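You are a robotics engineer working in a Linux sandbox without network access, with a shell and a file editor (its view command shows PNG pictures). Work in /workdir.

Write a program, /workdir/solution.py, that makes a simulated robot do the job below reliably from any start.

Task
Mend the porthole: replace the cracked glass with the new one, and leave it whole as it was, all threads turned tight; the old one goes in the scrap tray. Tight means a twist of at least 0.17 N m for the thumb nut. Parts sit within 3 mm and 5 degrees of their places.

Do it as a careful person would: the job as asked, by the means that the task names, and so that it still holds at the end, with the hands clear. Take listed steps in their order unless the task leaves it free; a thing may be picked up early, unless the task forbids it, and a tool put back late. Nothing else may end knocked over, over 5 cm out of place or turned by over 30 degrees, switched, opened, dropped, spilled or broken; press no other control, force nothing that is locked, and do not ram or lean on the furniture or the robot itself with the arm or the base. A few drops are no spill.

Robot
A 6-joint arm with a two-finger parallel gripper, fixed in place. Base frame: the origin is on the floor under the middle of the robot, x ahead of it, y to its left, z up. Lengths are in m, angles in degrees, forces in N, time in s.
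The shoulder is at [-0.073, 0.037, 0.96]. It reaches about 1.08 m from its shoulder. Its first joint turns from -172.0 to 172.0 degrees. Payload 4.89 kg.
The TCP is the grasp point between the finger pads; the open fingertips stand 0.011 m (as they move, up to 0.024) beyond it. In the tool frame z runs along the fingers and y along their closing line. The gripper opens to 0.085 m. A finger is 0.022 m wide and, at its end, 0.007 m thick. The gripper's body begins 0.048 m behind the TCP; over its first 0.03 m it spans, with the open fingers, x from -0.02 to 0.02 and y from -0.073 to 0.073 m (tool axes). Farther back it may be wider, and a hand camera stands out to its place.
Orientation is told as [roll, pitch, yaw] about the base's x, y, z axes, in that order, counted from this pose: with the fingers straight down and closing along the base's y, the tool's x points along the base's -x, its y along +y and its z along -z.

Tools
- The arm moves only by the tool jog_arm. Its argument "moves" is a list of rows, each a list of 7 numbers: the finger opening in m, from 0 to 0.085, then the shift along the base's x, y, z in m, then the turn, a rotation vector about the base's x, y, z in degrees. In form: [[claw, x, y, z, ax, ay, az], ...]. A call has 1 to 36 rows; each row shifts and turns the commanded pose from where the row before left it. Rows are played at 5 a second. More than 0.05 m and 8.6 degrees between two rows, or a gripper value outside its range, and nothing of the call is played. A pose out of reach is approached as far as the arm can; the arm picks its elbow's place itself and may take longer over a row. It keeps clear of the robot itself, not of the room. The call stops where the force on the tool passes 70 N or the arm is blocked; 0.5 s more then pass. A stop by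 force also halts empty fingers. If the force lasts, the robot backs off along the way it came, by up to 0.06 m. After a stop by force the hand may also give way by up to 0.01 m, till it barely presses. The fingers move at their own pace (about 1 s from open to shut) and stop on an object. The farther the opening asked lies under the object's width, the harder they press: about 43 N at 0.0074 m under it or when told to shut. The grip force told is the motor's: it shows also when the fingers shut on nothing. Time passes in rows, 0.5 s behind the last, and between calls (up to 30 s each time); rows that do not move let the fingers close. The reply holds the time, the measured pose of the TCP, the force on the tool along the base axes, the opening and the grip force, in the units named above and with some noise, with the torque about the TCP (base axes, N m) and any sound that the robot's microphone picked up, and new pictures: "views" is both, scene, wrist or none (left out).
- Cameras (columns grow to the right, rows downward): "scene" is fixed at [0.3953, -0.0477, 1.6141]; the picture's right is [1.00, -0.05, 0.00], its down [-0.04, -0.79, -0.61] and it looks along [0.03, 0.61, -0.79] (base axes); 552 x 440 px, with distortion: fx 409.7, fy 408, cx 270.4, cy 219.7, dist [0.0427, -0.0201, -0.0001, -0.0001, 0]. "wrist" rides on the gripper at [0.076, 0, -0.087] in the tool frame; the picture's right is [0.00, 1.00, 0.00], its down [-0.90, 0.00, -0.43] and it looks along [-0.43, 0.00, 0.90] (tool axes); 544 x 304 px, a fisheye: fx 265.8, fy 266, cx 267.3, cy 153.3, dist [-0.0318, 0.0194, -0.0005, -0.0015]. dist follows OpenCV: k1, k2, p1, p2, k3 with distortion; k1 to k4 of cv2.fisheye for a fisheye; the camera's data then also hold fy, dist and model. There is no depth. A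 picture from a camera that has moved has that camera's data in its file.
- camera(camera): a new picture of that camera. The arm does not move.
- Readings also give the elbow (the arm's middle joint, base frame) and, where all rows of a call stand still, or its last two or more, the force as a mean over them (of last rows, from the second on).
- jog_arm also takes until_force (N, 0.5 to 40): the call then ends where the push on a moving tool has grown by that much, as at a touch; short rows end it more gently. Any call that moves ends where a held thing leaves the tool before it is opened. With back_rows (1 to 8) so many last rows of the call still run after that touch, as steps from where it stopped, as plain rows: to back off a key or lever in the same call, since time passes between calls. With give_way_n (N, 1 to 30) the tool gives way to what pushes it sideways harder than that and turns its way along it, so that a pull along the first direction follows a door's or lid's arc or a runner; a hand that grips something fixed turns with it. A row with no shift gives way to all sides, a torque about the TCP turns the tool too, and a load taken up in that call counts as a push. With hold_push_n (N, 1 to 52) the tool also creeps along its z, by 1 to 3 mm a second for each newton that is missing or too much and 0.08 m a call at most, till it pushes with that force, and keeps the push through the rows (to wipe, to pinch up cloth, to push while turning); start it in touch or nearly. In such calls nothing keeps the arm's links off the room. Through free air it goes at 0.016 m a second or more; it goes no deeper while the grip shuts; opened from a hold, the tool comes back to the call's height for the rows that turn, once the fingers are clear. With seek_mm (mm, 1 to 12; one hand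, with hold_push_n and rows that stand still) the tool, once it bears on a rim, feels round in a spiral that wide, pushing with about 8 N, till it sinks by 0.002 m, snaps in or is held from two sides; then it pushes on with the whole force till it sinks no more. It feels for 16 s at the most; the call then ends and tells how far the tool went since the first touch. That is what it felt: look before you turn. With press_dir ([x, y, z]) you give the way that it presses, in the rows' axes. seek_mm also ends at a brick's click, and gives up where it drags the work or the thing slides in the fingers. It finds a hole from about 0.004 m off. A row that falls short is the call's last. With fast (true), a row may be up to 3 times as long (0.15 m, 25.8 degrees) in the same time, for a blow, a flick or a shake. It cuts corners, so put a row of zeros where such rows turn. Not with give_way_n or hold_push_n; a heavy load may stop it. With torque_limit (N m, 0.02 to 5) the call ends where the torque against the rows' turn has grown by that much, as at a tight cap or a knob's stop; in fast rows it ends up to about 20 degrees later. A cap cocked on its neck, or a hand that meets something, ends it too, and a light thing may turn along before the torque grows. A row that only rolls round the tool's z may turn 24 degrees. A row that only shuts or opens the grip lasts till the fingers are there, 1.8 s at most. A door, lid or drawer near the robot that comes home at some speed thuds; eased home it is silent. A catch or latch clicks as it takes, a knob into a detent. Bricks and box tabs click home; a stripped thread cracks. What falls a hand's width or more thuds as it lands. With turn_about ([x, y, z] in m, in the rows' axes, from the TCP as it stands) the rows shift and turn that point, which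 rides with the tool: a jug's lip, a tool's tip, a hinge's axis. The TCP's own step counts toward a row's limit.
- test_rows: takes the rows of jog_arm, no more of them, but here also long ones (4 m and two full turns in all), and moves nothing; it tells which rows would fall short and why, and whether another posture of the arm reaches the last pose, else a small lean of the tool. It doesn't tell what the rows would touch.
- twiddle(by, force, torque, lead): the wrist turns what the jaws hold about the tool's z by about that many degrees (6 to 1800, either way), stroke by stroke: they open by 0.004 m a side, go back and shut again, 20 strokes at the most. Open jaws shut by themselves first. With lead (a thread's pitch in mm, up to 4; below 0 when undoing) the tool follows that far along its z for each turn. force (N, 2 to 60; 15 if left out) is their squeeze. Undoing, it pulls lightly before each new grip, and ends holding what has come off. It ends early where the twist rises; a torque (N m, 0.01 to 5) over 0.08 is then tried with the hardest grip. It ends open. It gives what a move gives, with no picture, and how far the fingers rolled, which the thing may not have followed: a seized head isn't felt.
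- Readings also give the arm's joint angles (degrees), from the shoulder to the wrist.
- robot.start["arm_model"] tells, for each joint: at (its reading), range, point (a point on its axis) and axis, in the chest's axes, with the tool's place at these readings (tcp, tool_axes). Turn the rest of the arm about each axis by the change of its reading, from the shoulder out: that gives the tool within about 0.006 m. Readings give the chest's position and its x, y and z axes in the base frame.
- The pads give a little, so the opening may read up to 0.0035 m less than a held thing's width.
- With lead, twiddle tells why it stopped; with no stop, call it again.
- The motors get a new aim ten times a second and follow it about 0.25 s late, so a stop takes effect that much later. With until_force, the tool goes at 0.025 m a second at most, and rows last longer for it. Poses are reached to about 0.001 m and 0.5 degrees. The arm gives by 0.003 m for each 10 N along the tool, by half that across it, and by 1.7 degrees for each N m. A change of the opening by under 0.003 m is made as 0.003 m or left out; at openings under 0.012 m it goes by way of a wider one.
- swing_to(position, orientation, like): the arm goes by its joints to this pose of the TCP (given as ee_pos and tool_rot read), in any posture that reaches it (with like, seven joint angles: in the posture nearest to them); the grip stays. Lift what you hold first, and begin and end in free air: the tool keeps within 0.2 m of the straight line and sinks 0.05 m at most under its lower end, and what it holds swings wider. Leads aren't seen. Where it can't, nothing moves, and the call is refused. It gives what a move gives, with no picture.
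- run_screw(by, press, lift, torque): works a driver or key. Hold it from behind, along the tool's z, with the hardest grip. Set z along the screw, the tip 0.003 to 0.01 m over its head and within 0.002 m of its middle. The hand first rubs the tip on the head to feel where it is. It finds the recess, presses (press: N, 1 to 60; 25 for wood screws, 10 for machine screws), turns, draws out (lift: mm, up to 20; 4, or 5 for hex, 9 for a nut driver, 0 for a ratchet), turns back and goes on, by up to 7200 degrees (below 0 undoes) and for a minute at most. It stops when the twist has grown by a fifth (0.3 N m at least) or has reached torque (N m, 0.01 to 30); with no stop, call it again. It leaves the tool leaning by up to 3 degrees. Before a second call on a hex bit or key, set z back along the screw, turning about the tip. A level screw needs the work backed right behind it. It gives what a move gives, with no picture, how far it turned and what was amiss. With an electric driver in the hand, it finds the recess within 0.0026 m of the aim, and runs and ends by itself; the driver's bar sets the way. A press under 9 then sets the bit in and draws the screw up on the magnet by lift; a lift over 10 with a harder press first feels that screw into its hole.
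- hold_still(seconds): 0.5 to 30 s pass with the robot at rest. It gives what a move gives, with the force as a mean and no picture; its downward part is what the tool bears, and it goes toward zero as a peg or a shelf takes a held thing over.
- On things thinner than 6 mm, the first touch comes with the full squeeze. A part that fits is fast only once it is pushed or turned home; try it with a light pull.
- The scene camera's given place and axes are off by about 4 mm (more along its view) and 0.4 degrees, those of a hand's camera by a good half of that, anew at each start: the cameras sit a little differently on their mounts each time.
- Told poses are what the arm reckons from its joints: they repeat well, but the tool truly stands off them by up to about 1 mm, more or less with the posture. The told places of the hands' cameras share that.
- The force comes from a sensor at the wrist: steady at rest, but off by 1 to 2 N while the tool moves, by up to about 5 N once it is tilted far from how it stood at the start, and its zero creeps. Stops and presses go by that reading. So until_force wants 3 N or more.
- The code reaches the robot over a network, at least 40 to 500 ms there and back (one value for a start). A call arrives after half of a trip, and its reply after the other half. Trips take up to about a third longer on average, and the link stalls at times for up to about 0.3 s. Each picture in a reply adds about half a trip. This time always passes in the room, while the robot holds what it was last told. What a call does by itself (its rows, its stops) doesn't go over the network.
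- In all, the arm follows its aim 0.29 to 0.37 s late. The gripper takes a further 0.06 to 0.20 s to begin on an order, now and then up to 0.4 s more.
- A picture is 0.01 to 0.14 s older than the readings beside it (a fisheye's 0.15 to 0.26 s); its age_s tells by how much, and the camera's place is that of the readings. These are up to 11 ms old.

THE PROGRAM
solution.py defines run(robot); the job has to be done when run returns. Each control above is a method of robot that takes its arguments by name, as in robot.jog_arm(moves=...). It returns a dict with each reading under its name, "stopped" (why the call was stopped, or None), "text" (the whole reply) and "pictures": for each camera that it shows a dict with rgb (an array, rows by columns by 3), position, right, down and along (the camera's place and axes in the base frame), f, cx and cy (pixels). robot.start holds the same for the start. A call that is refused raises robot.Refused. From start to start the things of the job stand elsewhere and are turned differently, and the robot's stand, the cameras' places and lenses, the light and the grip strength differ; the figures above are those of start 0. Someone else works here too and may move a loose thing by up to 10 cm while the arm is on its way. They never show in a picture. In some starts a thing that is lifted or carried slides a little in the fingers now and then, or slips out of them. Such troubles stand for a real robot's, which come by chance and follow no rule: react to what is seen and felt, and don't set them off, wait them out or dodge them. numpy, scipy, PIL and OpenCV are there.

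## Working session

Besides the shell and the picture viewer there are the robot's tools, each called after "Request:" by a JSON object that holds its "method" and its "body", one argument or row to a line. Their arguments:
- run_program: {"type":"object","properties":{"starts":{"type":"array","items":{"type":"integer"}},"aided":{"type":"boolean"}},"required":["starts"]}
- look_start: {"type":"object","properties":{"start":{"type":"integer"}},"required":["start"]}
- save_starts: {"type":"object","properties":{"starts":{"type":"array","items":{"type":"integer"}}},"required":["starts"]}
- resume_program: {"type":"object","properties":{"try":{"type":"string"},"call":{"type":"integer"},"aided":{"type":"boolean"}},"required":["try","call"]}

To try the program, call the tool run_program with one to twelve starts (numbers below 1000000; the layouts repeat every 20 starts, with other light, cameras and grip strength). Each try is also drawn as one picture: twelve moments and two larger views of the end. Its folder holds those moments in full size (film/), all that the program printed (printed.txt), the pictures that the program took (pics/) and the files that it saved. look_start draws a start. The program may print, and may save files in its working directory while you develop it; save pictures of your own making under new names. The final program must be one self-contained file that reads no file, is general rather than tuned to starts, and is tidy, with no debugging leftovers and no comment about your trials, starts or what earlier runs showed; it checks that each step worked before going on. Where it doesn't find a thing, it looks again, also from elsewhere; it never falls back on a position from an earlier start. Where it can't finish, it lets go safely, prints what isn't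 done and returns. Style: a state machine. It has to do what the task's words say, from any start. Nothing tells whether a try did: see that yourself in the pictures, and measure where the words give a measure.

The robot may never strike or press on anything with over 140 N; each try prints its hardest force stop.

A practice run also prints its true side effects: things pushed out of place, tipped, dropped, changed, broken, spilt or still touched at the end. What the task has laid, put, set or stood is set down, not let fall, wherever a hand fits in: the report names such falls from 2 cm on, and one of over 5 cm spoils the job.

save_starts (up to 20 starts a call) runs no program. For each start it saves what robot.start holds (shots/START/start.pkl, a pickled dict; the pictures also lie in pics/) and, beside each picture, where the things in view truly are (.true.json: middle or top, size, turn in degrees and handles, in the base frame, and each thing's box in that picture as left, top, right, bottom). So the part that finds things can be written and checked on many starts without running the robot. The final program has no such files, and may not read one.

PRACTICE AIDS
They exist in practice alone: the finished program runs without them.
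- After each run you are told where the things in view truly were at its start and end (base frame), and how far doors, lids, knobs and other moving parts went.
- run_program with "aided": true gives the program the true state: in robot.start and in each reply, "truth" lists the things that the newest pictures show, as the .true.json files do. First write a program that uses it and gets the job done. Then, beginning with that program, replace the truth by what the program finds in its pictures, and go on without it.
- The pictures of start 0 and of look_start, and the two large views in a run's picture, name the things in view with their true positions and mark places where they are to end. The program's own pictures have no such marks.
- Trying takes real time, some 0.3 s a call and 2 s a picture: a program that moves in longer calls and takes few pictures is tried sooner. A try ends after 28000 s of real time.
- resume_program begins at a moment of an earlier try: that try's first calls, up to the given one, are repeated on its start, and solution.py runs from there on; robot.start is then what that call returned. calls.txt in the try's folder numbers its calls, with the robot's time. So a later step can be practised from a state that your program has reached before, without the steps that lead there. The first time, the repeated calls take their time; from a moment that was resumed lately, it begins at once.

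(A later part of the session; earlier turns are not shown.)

```bash
cd /workdir && wc -l src/*.py hooks.py && cat src/f_job.py
```

```text
  417 src/a_vision.py
  223 src/b_things.py
  158 src/c_arm.py
  326 src/d_find.py
  262 src/e_hand.py
  349 src/f_job.py
   98 hooks.py
 1833 total


# ---------------------------------------------------------------------------------------------
# Turning the nuts
# ---------------------------------------------------------------------------------------------
THREAD = 6.0        # turns that a nut makes from its seat to the end of the stud's thread
PITCH = 0.001
SHORT = 0.36        # turns short of their seats from which the nuts are tightened by rounds
TIGHT = 0.17        # twist that the task asks for, in N m
FIRM = 0.30         # twist up to which the nuts are turned
LOOSE_GRIP = 0.033  # opening at which the fingers swing round a nut without touching it


class Spanner:
    """Turns nuts on their studs in strokes of the wrist, and counts the turns."""

    def __init__(self, arm, bench):
        self.arm, self.bench = arm, bench
        self.turns_out = {nut: 0.0 for nut in bench.nuts}
        self.idle = 0.0     # what the wrist reads as twist while the fingers touch nothing

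    def hand_at(self, nut):
        """The hand's pose for turning a nut, at the present yaw."""
        place = apply(self.bench.frame.where @ nut.seat, nut.grip) + self.turns_out[nut] * PITCH * UP
        return pose(place, yaw_of(self.arm.aim))

    def go_to(self, nut, wrist):
        """Brings the open fingers round a nut, with the wrist at that angle."""
        arm = self.arm
        arm.opening = LOOSE_GRIP
        arm.move(*self.bench.travel(raised(self.hand_at(nut), 0.024)))
        arm.roll_wrist(wrist)
        if arm.feel(self.hand_at(nut), 6, 0.003):
            raise Mishap("the fingers met something on their way to the %s" % nut.name)
        self.idle += (arm.reading["wrist_torque"][2] - self.idle) / 2

    def swing_back(self, wrist):
        self.arm.opening = LOOSE_GRIP
        self.arm.play(self.arm.still() + self.arm.roll_rows(self.arm.wrist - wrist))

    def stroke(self, nut, angle, step=ROLL_STEP, **guards):
        """Grips a nut and turns it by an angle (below 0 tightens). Tells whether torque ended that."""
        arm, wrist = self.arm, self.arm.wrist
        rows = []
        if arm.opening != nut.squeeze:
            rows = arm.rows([self.hand_at(nut)], 0.004)
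            arm.opening = nut.squeeze
            rows += arm.still()
        stopped = arm.play(rows + arm.roll_rows(angle, step, PITCH * angle / 360), **guards)
        if abs(arm.width - nut.width) > 0.003:
            nut.fitted = False
            raise Mishap("the %s is not on its stud" % nut.name)
        self.turns_out[nut] = float(np.clip(self.turns_out[nut] + (wrist - arm.wrist) / 360, 0, THREAD))
        return stopped

    def comes_off(self):
        """Tries the gripped nut with a light pull."""
        return not self.arm.feel(raised(self.arm.aim, 0.004), 5)

    def let_go(self):
        self.arm.set_fingers(LOOSE_GRIP)
        self.arm.move(raised(self.arm.aim, 0.024))

    def undo(self, nut):
        """Turns a nut till it comes off; it is then in the fingers."""
        self.go_to(nut, WRIST_LIMIT)
        for _ in range(12):
            self.stroke(nut, self.arm.wrist + WRIST_LIMIT)
            if self.turns_out[nut] > THREAD - 0.8 and self.comes_off():
                self.turns_out[nut] = THREAD
                return
            self.swing_back(WRIST_LIMIT)
        raise Mishap("the %s does not come off" % nut.name)

    def catches(self, nut):
        """Gives a nut on the end of its stud the first strokes. Tells whether it then holds."""
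        self.stroke(nut, self.arm.wrist - WRIST_LIMIT, torque_limit=0.2)
        return not self.comes_off()

    def run_down(self, nut):
        """Turns a nut down to a little short of its seat."""
        for _ in range(12):
            if self.is_down(nut):
                return
            self.swing_back(-WRIST_LIMIT)
            angle = min(2 * WRIST_LIMIT, 360 * (self.turns_out[nut] - SHORT))
            self.stroke(nut, -angle, torque_limit=0.3)
        raise Mishap("the %s is stuck on its thread" % nut.name)

    def is_down(self, nut):
        return self.turns_out[nut] < SHORT + 0.03

    def strain(self, nut, angle, limit):
        """Turns a nut by an angle in small steps, or till it resists with the limit. Tells the
        greatest twist that was felt."""
        way, most = np.sign(angle), 0.0
        for _ in range(int(abs(angle) / 5)):
            self.stroke(nut, 5 * way)
            most = max(most, -way * (self.arm.reading["wrist_torque"][2] - self.idle))
            if most > limit:
                break
        return most

    def tighten(self, nut, angle):
        """Turns a nut on by up to that angle. Tells whether it is then firm."""
        self.go_to(nut, 0)
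        twist = self.strain(nut, -angle, FIRM)
        self.let_go()
        return twist > FIRM - 0.04

    def loosen(self, nut, angle):
        self.go_to(nut, 0)
        self.stroke(nut, angle)
        self.let_go()

    def holds(self, nut):
        """Tries whether it takes the asked twist to start a nut back, and then makes it firm."""
        self.go_to(nut, 0)
        back = self.strain(nut, 20, TIGHT + 0.02)
        forth = self.strain(nut, -60, FIRM)
        self.let_go()
        return back > TIGHT and forth > FIRM - 0.04


# ---------------------------------------------------------------------------------------------
# The job, as a state machine. Each state looks, does one step, checks it and names the next
# state. After a mishap the hand is freed, and the same state starts again from what it then sees.
# ---------------------------------------------------------------------------------------------
TIME_LIMIT = 5000
STEP_LIMIT = 200
STEPS = ("find porthole", "find new glass", "find tray", "remove nuts", "remove guard",
         "remove bezel", "remove gasket", "scrap old glass", "fit new glass", "fit gasket",
         "fit bezel", "fit guard", "fit nuts", "tighten nuts", "test nuts")


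def title(state):
    return state.__name__.replace("_", " ")


class Job:
    def __init__(self, robot):
        self.arm = Arm(robot)
        self.bench = Bench(self.arm)
        self.handler = Handler(self.arm, self.bench)
        self.spanner = Spanner(self.arm, self.bench)
        self.mishaps = (Mishap, robot.Refused)
        self.to_remove = list(self.bench.nuts)
        self.pending = None     # the last state that was entered, other than recover

    def run(self, state):
        for _ in range(STEP_LIMIT):
            if state != self.recover:
                self.pending = state
            if state is None or self.arm.reading["time"] > TIME_LIMIT:
                break
            try:
                state = state()
            except self.mishaps as mishap:
                print("%s: %s" % (title(state), mishap))
                if isinstance(mishap, Dropped):
                    self.handler.part_with()
                state = self.recover
        self.finish()

    def finish(self):
        if self.pending is None:
            print("Done: the porthole has its new glass and is tight; the old glass is in the tray.")
        else:
            print("Not done: " + ", ".join(STEPS[STEPS.index(title(self.pending)):]))
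        try:
            self.free_hand()
            self.arm.move(raised(self.arm.aim, max(0.0, TABLE + 0.2 - self.arm.aim[2, 3])))
        except self.mishaps as mishap:
            print("The hand is not clear: %s" % mishap)

    def free_hand(self):
        """Ends with the fingers empty and drawn back; a part in them is set down first."""
        handler = self.handler
        if handler.held is not None:
            try:
                handler.lift()
                handler.park()
                return
            except Dropped:
                handler.part_with()
            except Mishap:
                if handler.held is not None:
                    self.arm.feel(raised(self.arm.aim, -0.1), 4)
        handler.release()

    def put_aside(self, part):
        """One step towards having a part lie flat beside the frame. Tells whether it does."""
        self.bench.look_at(part)
        if self.bench.lies_aside(part):
            return True
        if isinstance(part, Nut) and part.fitted:
            self.spanner.undo(part)
            self.handler.held, self.handler.grip, part.fitted = part, pose(-np.array(part.grip)), False
            self.handler.lift()
        else:
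            self.handler.take(part)
        self.handler.park()
        return False

    def fit(self, part, tolerance):
        """Takes a part that has just been looked at, and sets it on its seat."""
        self.handler.take(part)
        if self.handler.insert(part.seat, tolerance, yaw_of(self.bench.frame.where)) < -0.003:
            raise Mishap("the %s finds nothing to rest on" % part.name)
        self.handler.release()
        self.bench.confirm_seat(part)

    # -- States ----------------------------------------------------------------------------------
    def recover(self):
        self.free_hand()
        if self.bench.surveys:
            self.bench.check(self.bench.frame)
        return self.pending

    def find_porthole(self):
        self.bench.discover()
        self.bench.calibrate()
        return self.find_new_glass

    def find_new_glass(self):
        self.bench.locate(self.bench.new_glass)
        return self.find_tray

    def find_tray(self):
        if self.bench.tray.where is None:
            self.bench.survey()
        if self.bench.tray.where is None:
            raise Mishap("the scrap tray is not to be found")
        return self.remove_nuts

    def remove_nuts(self):
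        if self.put_aside(self.to_remove[0]):
            self.to_remove.pop(0)
        return self.remove_nuts if self.to_remove else self.remove_guard

    def remove_guard(self):
        if self.bench.guard.fitted:
            self.bench.survey()
        return self.remove_bezel if self.put_aside(self.bench.guard) else self.remove_guard

    def remove_bezel(self):
        if not self.put_aside(self.bench.bezel):
            return self.remove_bezel
        self.bench.gasket.fitted = False
        if not self.bench.gasket_clings():
            return self.remove_gasket
        self.bench.gasket.where = None
        return self.scrap_old_glass

    def remove_gasket(self):
        return self.scrap_old_glass if self.put_aside(self.bench.gasket) else self.remove_gasket

    def scrap_old_glass(self):
        bench, handler = self.bench, self.handler
        glass, tray = bench.old_glass, bench.tray
        bench.check(tray)
        bench.look_at(glass)
        inside = np.linalg.inv(tray.where) @ glass.where
        if np.all(np.abs(inside[:3, 3]) < (0.04, 0.045, 0.012)):
            glass.holder, glass.seat, glass.fitted = tray, inside, True
            return self.fit_new_glass
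        handler.take(glass)
        middle = tray.where[:3, 3] + tray.floor * UP
        options = [(50 * inward + abs(pitch) / 8,
                    handler.resting(middle - polar(inward, yaw), yaw, pitch))
                   for yaw in yaw_of(tray.where) + np.arange(0, 360, 90)
                   for inward in (0, 0.012, 0.022) for pitch in (0, -8, -15)]
        handler.set_down(handler.choose(options, glass))
        return self.scrap_old_glass

    def fit_new_glass(self):
        self.bench.look_at(self.bench.new_glass)
        self.fit(self.bench.new_glass, 0.0022)
        return self.fit_bezel if self.bench.gasket.where is None else self.fit_gasket

    def fit_gasket(self):
        self.bench.look_at(self.bench.gasket)
        self.fit(self.bench.gasket, 0.0025)
        return self.fit_bezel

    def fit_bezel(self):
        bench = self.bench
        if not self.put_aside(bench.bezel):
            return self.fit_bezel
        if not bench.gasket.fitted and not bench.gasket_clings():
            return self.fit_gasket
        self.fit(bench.bezel, 0.003)
        bench.gasket.fitted = True
        return self.fit_guard

    def fit_guard(self):
        self.bench.look_at(self.bench.guard)
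        self.fit(self.bench.guard, 0.003)
        return self.fit_nuts

    def fit_nuts(self):
        arm, bench, handler, spanner = self.arm, self.bench, self.handler, self.spanner
        nut = next((nut for nut in bench.nuts if not (nut.fitted and spanner.is_down(nut))), None)
        if nut is None:
            return self.tighten_nuts
        bench.look_at(nut)
        if nut.fitted:
            spanner.go_to(nut, -WRIST_LIMIT)
        elif tilt_of(nut.where) > 1:
            handler.take(nut)
            handler.park()
            return self.fit_nuts
        else:
            handler.take(nut)
            start = raised(nut.seat, THREAD * PITCH)
            handler.insert(start, 0.0018, arm.heading(apply(bench.frame.where, start[:3, 3])) + 155)
            spanner.turns_out[nut] = THREAD
        if spanner.turns_out[nut] > THREAD - 0.5 and not spanner.catches(nut):
            handler.held, handler.grip, nut.fitted = nut, pose(-np.array(nut.grip)), False
            raise Mishap("the thread of the %s did not catch" % nut.name)
        handler.held, nut.fitted = None, True
        spanner.run_down(nut)
        spanner.let_go()
        bench.check(bench.frame)
        return self.fit_nuts

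    def tighten_nuts(self):
        """Goes round and round the nuts, so that the parts under them are not drawn askew."""
        for _ in range(15):
            if all([self.spanner.tighten(nut, 35) for nut in self.bench.nuts]):
                break
            self.bench.check(self.bench.frame)
        return self.test_nuts

    def test_nuts(self):
        """A nut that is only wedged gets room when the others are eased."""
        sound = [nut for nut in self.bench.nuts if self.spanner.holds(nut)]
        if len(sound) == len(self.bench.nuts):
            return None
        self.bench.check(self.bench.frame)
        for nut in sound or self.bench.nuts:
            self.spanner.loosen(nut, 70)
        print("test nuts: %d of the nuts are tight" % len(sound))
        return self.tighten_nuts


def run(robot):
    job = Job(robot)
    job.run(job.find_porthole)
```

```bash
cd /workdir && cat src/c_arm.py && cat hooks.py && cat x_exp8.py && cat build.sh ed.py
```

```text
# ---------------------------------------------------------------------------------------------
# The arm
# ---------------------------------------------------------------------------------------------
WIDE = 0.085
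WRIST_LIMIT = 166
ROLL_STEP = 23.8


class Mishap(Exception):
    """A step went wrong in a way that a new attempt may put right."""


class Dropped(Mishap):
    """The held part left the fingers."""


class Cramped(Mishap):
    """There is no room for the hand."""


def raised(matrix, height):
    return pose((0, 0, height)) @ matrix


def bearing(place):
    return np.degrees(np.arctan2(place[1], place[0]))


def between(start, end, turn, count):
    """Poses that lead in equal steps from start to end while turning so far about the upright."""
    leans = [Rotation.from_matrix((matrix @ pose(yaw=-yaw_of(matrix)))[:3, :3]).as_rotvec()
             for matrix in (start, end)]
    return [nudged(pose(start[:3, 3] + (end - start)[:3, 3] * part, yaw_of(start) + turn * part),
                   np.r_[0, 0, 0, leans[0] + (leans[1] - leans[0]) * part])
            for part in np.arange(1, count + 1) / count]


def hand_points(opening):
    """Points that fill the fingers, the gripper's body and its camera, in the hand's axes."""
    body = [box((-0.02, 0.02), (-0.073, 0.073), (0.048, 0.078)),
            box((-0.04, 0.04), (-0.06, 0.06), (0.078, 0.14)),
            box((-0.06, 0.06), (-0.06, 0.06), (0.14, 0.3)),
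            box((-0.1, -0.04), (-0.03, 0.03), (0.075, 0.11))]
    points = []
    for block in finger_blocks(opening) + body:
        shares = box(*[np.linspace(0, 1, count) for count in (6, 6, 6)])
        weights = np.abs(1 - shares[:, None] - box((0, 1), (0, 1), (0, 1))).prod(-1)
        points.append(weights @ block)
    return np.vstack(points)


class Arm:
    """Moves the hand, and keeps track of its aim, the pose that was last commanded."""

    def __init__(self, robot):
        self.robot = robot
        self.reading = robot.start
        self.opening = WIDE
        self.aim = self.hand
        self.mount = np.linalg.inv(self.hand) @ told_camera(self.reading["pictures"]["wrist"])

    @property
    def hand(self):
        return pose(self.reading["ee_pos"], *self.reading["tool_rot"][::-1])

    @property
    def wrist(self):
        return self.reading["joint angles"][6]

    @property
    def width(self):
        return self.reading["width"]

    def heading(self, place):
        """The yaw at which the wrist is in the middle of its range when the hand is at a place."""
        return self.reading["joint angles"][0] + wrap(bearing(place) - bearing(self.reading["ee_pos"]))

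    def turn_to(self, goal):
        """The turn about the upright that reaches a pose within the wrist's range."""
        now = self.reading["joint angles"][0] - self.wrist
        now += wrap(yaw_of(self.aim) - now)
        middle = self.heading(goal[:3, 3])
        return middle + wrap(yaw_of(goal) - middle) - now

    def rows(self, goals, step, swing=8.3):
        start, turned, path = self.aim, 0.0, [self.aim]
        for goal in goals:
            turn = self.turn_to(goal) - turned
            lean = np.degrees(np.linalg.norm(goal[:3, 2] - start[:3, 2]))
            count = max(np.linalg.norm((goal - start)[:3, 3]) / step, (abs(turn) + 1.2 * lean) / swing)
            path += between(start, goal, turn, max(1, int(np.ceil(count))))
            start, turned = goal, turned + turn
        path = np.array(path)
        shifts = np.diff(np.round(path[:, :3, 3], 4), axis=0)
        turns = Rotation.from_matrix(path[1:, :3, :3] @ path[:-1, :3, :3].transpose(0, 2, 1))
        return np.c_[np.full(len(shifts), self.opening), shifts, turns.as_rotvec(degrees=True)].tolist()

    def still(self, count=1):
        return [[self.opening, 0, 0, 0, 0, 0, 0]] * count

    def play(self, rows, views="none", **guards):
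        """Plays rows, and tells whether a guard on force or torque ended them early."""
        for first in range(0, len(rows), 36):
            last = first + 36 >= len(rows)
            self.reading = self.robot.jog_arm(moves=rows[first:first + 36],
                                              views=views if last else "none", **guards)
            stopped = self.reading["stopped"]
            short = "out of reach" in self.reading["text"]
            for row in rows[first:first + 36]:
                self.aim = nudged(self.aim, np.r_[row[1:4], np.radians(row[4:])])
            if stopped or short:
                self.aim = self.hand
            if stopped and "left the tool" in stopped:
                raise Dropped("the held part slipped out of the fingers")
            if short or (stopped and not guards):
                raise Mishap("a move fell short: " + (stopped or "out of reach"))
            if stopped:
                return True
        return False

    def trim_aim(self):
        """In free air, what lasts of the gap between aim and hand is an error of the aim."""
        turn = Rotation.from_matrix(self.hand[:3, :3] @ self.aim[:3, :3].T).as_rotvec()
        gap = np.r_[(self.hand - self.aim)[:3, 3], turn]
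        self.aim = nudged(self.aim, gap * (1 if np.linalg.norm(gap[:3]) > 0.0015 else 0.3))

    def move(self, *goals, step=0.04):
        self.play(self.rows(goals, step))
        self.trim_aim()

    def feel(self, goal, force, step=0.002):
        """Moves slowly, and tells whether something resisted with that force on the way."""
        return self.play(self.rows([goal], step), until_force=force)

    def reaches(self, *goals):
        rows = self.rows(goals, 0.3, 30)
        return "fall short" not in self.robot.test_rows(moves=rows)["text"]

    def set_fingers(self, opening):
        self.opening = opening
        self.play(self.still())

    def roll_rows(self, angle, step=ROLL_STEP, rise=0.0):
        count = max(1, int(np.ceil(abs(angle) / step)))
        rises = np.diff(np.round(np.linspace(0, rise, count + 1), 4))
        return [[self.opening, 0, 0, float(up), 0, 0, angle / count] for up in rises]

    def roll_wrist(self, angle):
        """Turns the upright hand on the spot till the wrist joint stands at that angle."""
        self.play(self.roll_rows(self.wrist - angle))

    def look(self, *goals):
        """The wrist camera's view after the hand has come to rest at the last of the goals."""
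        self.play((self.rows(goals, 0.04) if goals else []) + self.still(2), views="wrist")
        self.trim_aim()
        return View(self.reading["pictures"]["wrist"], self.hand, self.mount, self.width)


# ---- development hooks (never part of the final program) ----
import pickle as _pk, builtins as _b, traceback as _tb, time as _t, sys as _sys
_LOG = open("log.txt", "w", buffering=1)
_NOTES = []
_ST = {"n": 0, "calls": 0, "truth": [], "t": 0, "seen": {}, "stop": None, "resume": None}
def _log(*a): _b.print(*a, file=_LOG)
def print(*a):
    _log("## t=%.0f" % _ST["t"], *a)
    _NOTES.append("%.0f " % _ST["t"] + " ".join(map(str, a))[:60])
def _f(T): return "[%.1f %.1f %.1f y%.1f t%.1f]" % (*(1000 * T[:3, 3]), yaw_of(T), tilt_of(T)) if T is not None else "None"
def _nuts():
    b = _ST["job"].bench
    if _ST["job"].pending is None or _ST["job"].pending.__name__ not in ("tighten_nuts", "test_nuts"): return
    ts = [min([t for t in _ST["truth"] if t["name"] == "thumb nut"], key=lambda t: np.linalg.norm(np.array(t["centre"]) - n.where[:3, 3])) for n in b.nuts]
    _log("NUTS", ["%d z%.0f" % (t["yaw"], 1000 * t["centre"][2]) for t in ts], [round(1000 * t["centre"][2]) for t in _ST["truth"] if t["name"] in ("porthole guard", "porthole gasket")], [round(360 * x) for x in _ST["job"].spanner.turns_out.values()])
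_ST["nuts"] = _nuts
_CENTRES = np.array([[0.502, 0.466], [0.531, 0.366], [0.573, 0.47], [0.708, 0.563], [0.678, 0.577], [0.473, 0.475], [0.567, 0.465], [0.481, 0.461], [0.722, 0.415], [0.623, 0.471], [0.708, 0.461], [0.533, 0.475], [0.641, 0.427], [0.465, 0.461], [0.626, 0.568], [0.637, 0.472], [0.592, 0.374], [0.616, 0.567], [0.681, 0.416], [0.511, 0.456]])
def _layout(): return int(np.linalg.norm(_CENTRES - _ST["job"].bench.frame.where[:2, 3], axis=1).argmin())
class _Robot:
    def __init__(s, r): s.r = r; s.start = r.start; s.Refused = r.Refused; s.note(r.start)
    def note(s, o):
        for t in o.get("truth") or []:
            if t["name"] == "thumb nut" or "centre" not in t: continue
            old = _ST["seen"].get(t["name"]); _ST["seen"][t["name"]] = np.array(t["centre"])
            if old is not None and np.linalg.norm(old - t["centre"]) > 0.008 and t["name"] not in ("porthole guard", "porthole bezel", "porthole gasket", "cracked glass") and "plug" not in t["name"]: _log("JUMP", t["name"], old, t["centre"])
    def __getattr__(s, name):
        def call(**kw):
            o = getattr(s.r, name)(**kw); _ST["calls"] += 1
            if "ee_pos" in o:
                _ST["t"] = o["time"]; _ST.setdefault("tz", []).append(round(100 * o["wrist_torque"][2]))
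                g = " ".join("%s=%s" % (k, v) for k, v in kw.items() if k not in ("moves", "views"))
                _log("  c%d t=%.1f n=%d %s" % (_ST["calls"], o["time"], len(kw.get("moves", [])), g), o["ee_pos"], o["tool_rot"], "F", o["ft_force"], "Tz", o["wrist_torque"][2], "w", o["width"], o["grip_force"], "q7", o["joint angles"][6], (o["stopped"] or "")[:50], *[l for l in o["text"].split("\n") if "sound" in l or "heard" in l])
            if o.get("pictures"):
                if o.get("truth"): _ST["truth"] = o["truth"]; s.note(o); _ST["nuts"]()
                o["mount"] = _ST["job"].arm.mount
                _pk.dump(o, open("%03d.pkl" % _ST["n"], "wb")); _log("  pic", _ST["n"]); _ST["n"] += 1
            return o
        return call
_NAMES = {"cracked glass": "cracked glass", "new glass": "glass", "gasket": "porthole gasket", "bezel": "porthole bezel", "guard": "porthole guard", "frame": "porthole frame", "scrap tray": "scrap tray", "board": "porthole parts board"}
def _true(thing, T):
    c = [t for t in _ST["truth"] if t["name"] == _NAMES.get(thing.name, "thumb nut")]
    if not c or T is None: return ""
    def mid(t): return np.array(t["centre"]) - (polar(0.01175, t["yaw"] + 90) if thing.name in ("bezel", "guard") else 0)
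    t = min(c, key=lambda t: np.linalg.norm(mid(t) - T[:3, 3]))
    return "err %s tilt %s" % (np.round(1000 * (apply(T, (0, 0, t["size"][2] / 2)) - mid(t)), 1).tolist(), t["tilt"])
def _wrap(cls, name, after):
    f = getattr(cls, name)
    def g(self, *a, **k):
        r = f(self, *a, **k); _log(name.upper(), after(self, r, *a)); return r
    g.__name__ = name; setattr(cls, name, g)
_wrap(Bench, "spot", lambda s, r, th, v, c, rad: "%s r=%.2f %s %.2f %s" % (th.name, rad, _f(r[0]), r[1], _true(th, r[0])))
_wrap(Bench, "candidates", lambda s, r, p, v, c, rad: "%s r=%.2f " % (p.name, rad) + " ".join("%s %.2f" % (_f(w), a) for w, a in r[:3]))
_wrap(Bench, "locate", lambda s, r, p: "%s %s %s" % (p.name, _f(p.where), _true(p, p.where)))
_wrap(Bench, "calibrate", lambda s, r: "%s %s %s" % (np.round(s.arm.mount[:3, 3] * 1000, 1), _f(s.frame.where), _true(s.frame, s.frame.where)))
_wrap(Bench, "survey", lambda s, r: _pk.dump((s.spots[0, 0], s.bare, s.unknown), open("map%d.pk" % s.surveys, "wb")))
_wrap(Handler, "lower", lambda s, r, g, b: "%s %.1f" % (s.held.name, 1000 * r))
_wrap(Handler, "choose", lambda s, r, *a: _f(r))
def _sight(self, view, f=Handler.sight_grip):
    a = self.grip; f(self, view)
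    _log("SIGHT_GRIP", self.held.name, _f(a), _true(self.held, view.hand @ a), "->", _f(self.grip), _true(self.held, view.hand @ self.grip))
Handler.sight_grip = _sight
_wrap(Handler, "drag", lambda s, r, p: p.name)
_wrap(Bench, "changes", lambda s, r: "")
def _strain(self, nut, angle, limit, f=Spanner.strain):
    _ST["tz"] = []; r = f(self, nut, angle, limit)
    _log("STRAIN", nut.name, angle, "idle %.2f most %.2f:" % (self.idle, r), *_ST["tz"]); return r
Spanner.strain = _strain
TIME_LIMIT = 2100
def _snapshot(job, name):
    b = job.bench; things = [b.frame, b.tray, b.board, *b.parts]
    return dict(state=name, where=[t.where for t in things], parts=[(p.fitted, p.seat, p.holder is b.tray) for p in b.parts], mount=job.arm.mount, aim=job.arm.aim, opening=job.arm.opening,
                maps=(b.spots, b.bare, b.unknown, b.surveys), turns=[job.spanner.turns_out[n] for n in b.nuts], left=len(job.to_remove))
def _restore(job, d):
    b = job.bench
    for t, w in zip([b.frame, b.tray, b.board, *b.parts], d["where"]): t.where = w
    for p, (f, s, h) in zip(b.parts, d["parts"]): p.fitted, p.seat, p.holder = f, s, b.tray if h else b.frame
    job.arm.mount, job.arm.aim, job.arm.opening = d["mount"], d["aim"], d["opening"]
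    b.spots, b.bare, b.unknown, b.surveys = d["maps"]
    for n, t in zip(b.nuts, d["turns"]): job.spanner.turns_out[n] = t
    job.to_remove = job.to_remove[3 - d["left"]:]
    return getattr(job, d["state"])
def _state(name):
    f = getattr(Job, name)
    def g(self):
        _log("== STATE", name, "t=%.0f call %d" % (_ST["t"], _ST["calls"]))
        if name != "recover" and _ST["calls"]: _pk.dump(_snapshot(self, name), open("state%d.pk" % _ST["calls"], "wb"))
        if name == _ST["stop"]: return None
        return f(self)
    g.__name__ = name; setattr(Job, name, g)
for _n in [n for n in vars(Job) if n.startswith(("find_", "remove_", "scrap_", "fit_", "tighten_", "test_", "recover"))]: _state(_n)
def run(robot):
    if _ST["resume"]: robot.start["pictures"] = _pk.load(open(_ST["resume"].rsplit("/", 1)[0] + "/001.pkl", "rb"))["pictures"]
    job = _ST["job"] = Job(_Robot(robot))
    try: job.run(_restore(job, _pk.load(open(_ST["resume"], "rb"))) if _ST["resume"] else job.find_porthole)
    except Exception: _log(_tb.format_exc()); _NOTES.append(_tb.format_exc()[-400:])
    _b.print("cpu %.0f" % _t.process_time(), len(_NOTES), "notes;", _NOTES[-1])

_CNT = {}; _Y = {}
def _stroke(self, nut, angle, *a, f=Spanner.stroke, **k):
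    w = self.arm.wrist; r = f(self, nut, angle, *a, **k); _CNT[nut] = _CNT.get(nut, 0) + self.arm.wrist - w; return r
Spanner.stroke = _stroke
def _cat(self, nut, f=Spanner.catches): _CNT[nut] = 0; return f(self, nut)
Spanner.catches = _cat
def _prof(job, nut, total, step, limit=0.4, go=True):
    sp, arm = job.spanner, job.arm
    if go: sp.go_to(nut, -120 if total < 0 else 120)
    out = []; c = _CNT.get(nut, 0)
    for _ in range(int(round(abs(total / step)))):
        sp.stroke(nut, np.sign(total) * step); tz = arm.reading["wrist_torque"][2] - sp.idle; out.append("%d" % round(100 * tz))
        if abs(tz) > limit: break
    _log("PROF", nut.name[:-4], "%.0f..%.0f:" % (c - 2160, _CNT[nut] - 2160), " ".join(out)); return abs(tz) > limit
def _count(job, tag):
    job.arm.opening = WIDE
    for _ in range(2):
        job.bench.check(job.bench.frame)
        ts = [min([t for t in _ST["truth"] if t["name"] == "thumb nut"], key=lambda t: np.linalg.norm(np.array(t["centre"]) - n.where[:3, 3])) for n in job.bench.nuts]
        if len({id(t) for t in ts}) == 3: break
    fy = [t for t in _ST["truth"] if t["name"] == "porthole frame"][0]["yaw"]
    for n, t in zip(job.bench.nuts, ts):
        y = t["yaw"] - fy; c = _CNT[n] - 2160
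        if n in _Y: c += wrap(_Y[n][0] - y - (c - _Y[n][1]))
        _Y[n] = (y, c); _CNT[n] = c + 2160
    _log("PROF COUNT", tag, [round(_CNT[n] - 2160) for n in job.bench.nuts], [round(1000 * t["centre"][2]) for t in ts], [(t["yaw"] - fy, t["tilt"]) for t in _ST["truth"] if t["name"] == "porthole guard"], "t=%.0f" % _ST["t"])
def _edge(job, move, read, level, most=14):
    arm = job.arm; zero = _ST["zero"]; out = []
    for _ in range(most):
        arm.play([[arm.opening, *move]]); r = arm.reading
        v = read(np.r_[r["ft_force"], r["wrist_torque"]] - zero); out.append(round(float(v), 2))
        if v > level: break
    return out
def _shift(job, mode):
    arm, b = job.arm, job.bench; g = b.guard; fy = yaw_of(b.frame.where)
    arm.opening = g.opening; hand = g.where @ pose(g.grip)
    arm.move(*b.travel(raised(hand, 0.028))); arm.move(hand, step=0.01); arm.play(arm.still(2))
    _ST["zero"] = np.r_[arm.reading["ft_force"], arm.reading["wrist_torque"]]
    arm.set_fingers(g.squeeze)
    def lin(angle):
        d = polar(1, fy + angle); out = _edge(job, [*np.round(0.0003 * d, 4), 0, 0, 0], lambda w: -w[:3] @ d, 2.5)
        return arm.aim[:3, 3].copy(), (arm.hand[:3, 3] - hand[:3, 3]) @ d, out
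    def rot(s):
        out = _edge(job, [0, 0, 0, 0, 0, 0.4 * s], lambda w: -s * w[5], 0.09)
        return yaw_of(arm.aim), wrap(yaw_of(arm.hand) - yaw_of(hand)), out
    def centre(angle):
        a, c = lin(angle), lin(angle + 180)
        mid = (a[0] + c[0]) / 2 + polar((c[2][-1] - a[2][-1]) / 2 * 0.00015, fy + angle)
        arm.play([[arm.opening, *np.round(mid - arm.aim[:3, 3], 4), 0, 0, 0]])
        _log("PROF PLAY", angle, "%.1f %.1f" % (1000 * a[1], -1000 * c[1]), a[2], c[2])
    def centre_yaw():
        a, c = rot(1), rot(-1); arm.play([[arm.opening, 0, 0, 0, 0, 0, float(wrap(a[0] - c[0]) / 2)]])
        _log("PROF PLAY yaw %.1f %.1f" % (a[1], c[1]), a[2], c[2])
    if mode in ("centre", "left", "right"):
        centre(0); centre(90); centre_yaw()
        if mode == "centre": centre(0)
        else: _log("PROF ROT", rot(1 if mode == "left" else -1)[1:])
    else: _log("PROF PUSH", lin(mode)[1:])
    arm.set_fingers(g.opening); arm.move(raised(arm.aim, 0.028))
def _to(job, nut, count):
    sp = job.spanner; d = _CNT[nut] - 2160 - count
    if abs(d) > 3: sp.stroke(nut, float(np.clip(d, -300, 300)))
def _trial(job, mode, order):
    _log("PROF TRIAL", mode)
    if mode != "asis": _shift(job, mode)
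    for i in order:
        nut = job.bench.nuts[i]
        _prof(job, nut, -(30 - (_CNT[nut] - 2160)), 8, limit=0.19); _to(job, nut, -170); job.spanner.let_go()
    _count(job, str(mode))
_MODE = {0: "new", 1: "new", 2: "old", 6: "new", 9: "old", 11: "new", 12: "new", 13: "old", 10: "new", 7: "old", 15: "new", 19: "new"}
def _m(): return _MODE.get(_ST.setdefault("lay", _layout()), "new")
def _after(name, fn):
    f = getattr(Job, name)
    def g(self):
        r = f(self)
        if r is None or r.__name__ != name: r = fn(self) or r
        return r
    g.__name__ = name; setattr(Job, name, g)
def _old(j):
    b = j.bench
    if _m() == "old":
        while not j.put_aside(b.old_glass): pass
        b.new_glass, b.old_glass = b.old_glass, b.new_glass
        return j.fit_new_glass
_after("remove_bezel", _old)
def _ft(self, f=Job.find_tray): _m(); return f(self)
_ft.__name__ = "find_tray"; Job.find_tray = _ft
SHORT = 170 / 360
def tighten_nuts(job):
    _log("PROF MODE", _m()); _count(job, "start")
    plan = _ST.setdefault("plan", [("centre", (0, 1, 2)), (0, (0, 1, 2)), (180, (0, 1, 2)), ("left", (1, 2)), ("right", (2, 1))])
    while plan: _trial(job, *plan.pop(0))
    _shift(job, "centre"); nuts = job.bench.nuts[::-1]
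    for nut in nuts: _prof(job, nut, -(-30 - (_CNT[nut] - 2160)), 10, limit=0.19); job.spanner.let_go()
    for total in (-15,) * 6:
        for nut in nuts: _prof(job, nut, total, 5, limit=9); job.spanner.let_go()
        _count(job, "round")
    for nut in nuts:
        _prof(job, nut, 45, 5, limit=9); job.spanner.let_go()
Job.tighten_nuts = tighten_nuts
TIME_LIMIT = 1300
cd /workdir; cat src/*.py > prog.py; cat prog.py hooks.py $1 > solution.py; python3 -c "import ast;ast.parse(open('solution.py').read())"; python3 -m pyflakes prog.py 2>/dev/null; wc -l prog.py
def sub(f,a,b,n=1):
    s=open(f).read(); assert s.count(a)>=1,(f,a); open(f,'w').write(s.replace(a,b) if n==0 else s.replace(a,b,n))
def between_(f,a,b,new):
    s=open(f).read(); i=s.index(a); j=s.index(b,i+1); open(f,'w').write(s[:i]+new+s[j:])
A,B,C,D,E,F=['src/'+x for x in('a_vision.py','b_things.py','c_arm.py','d_find.py','e_hand.py','f_job.py')]
```

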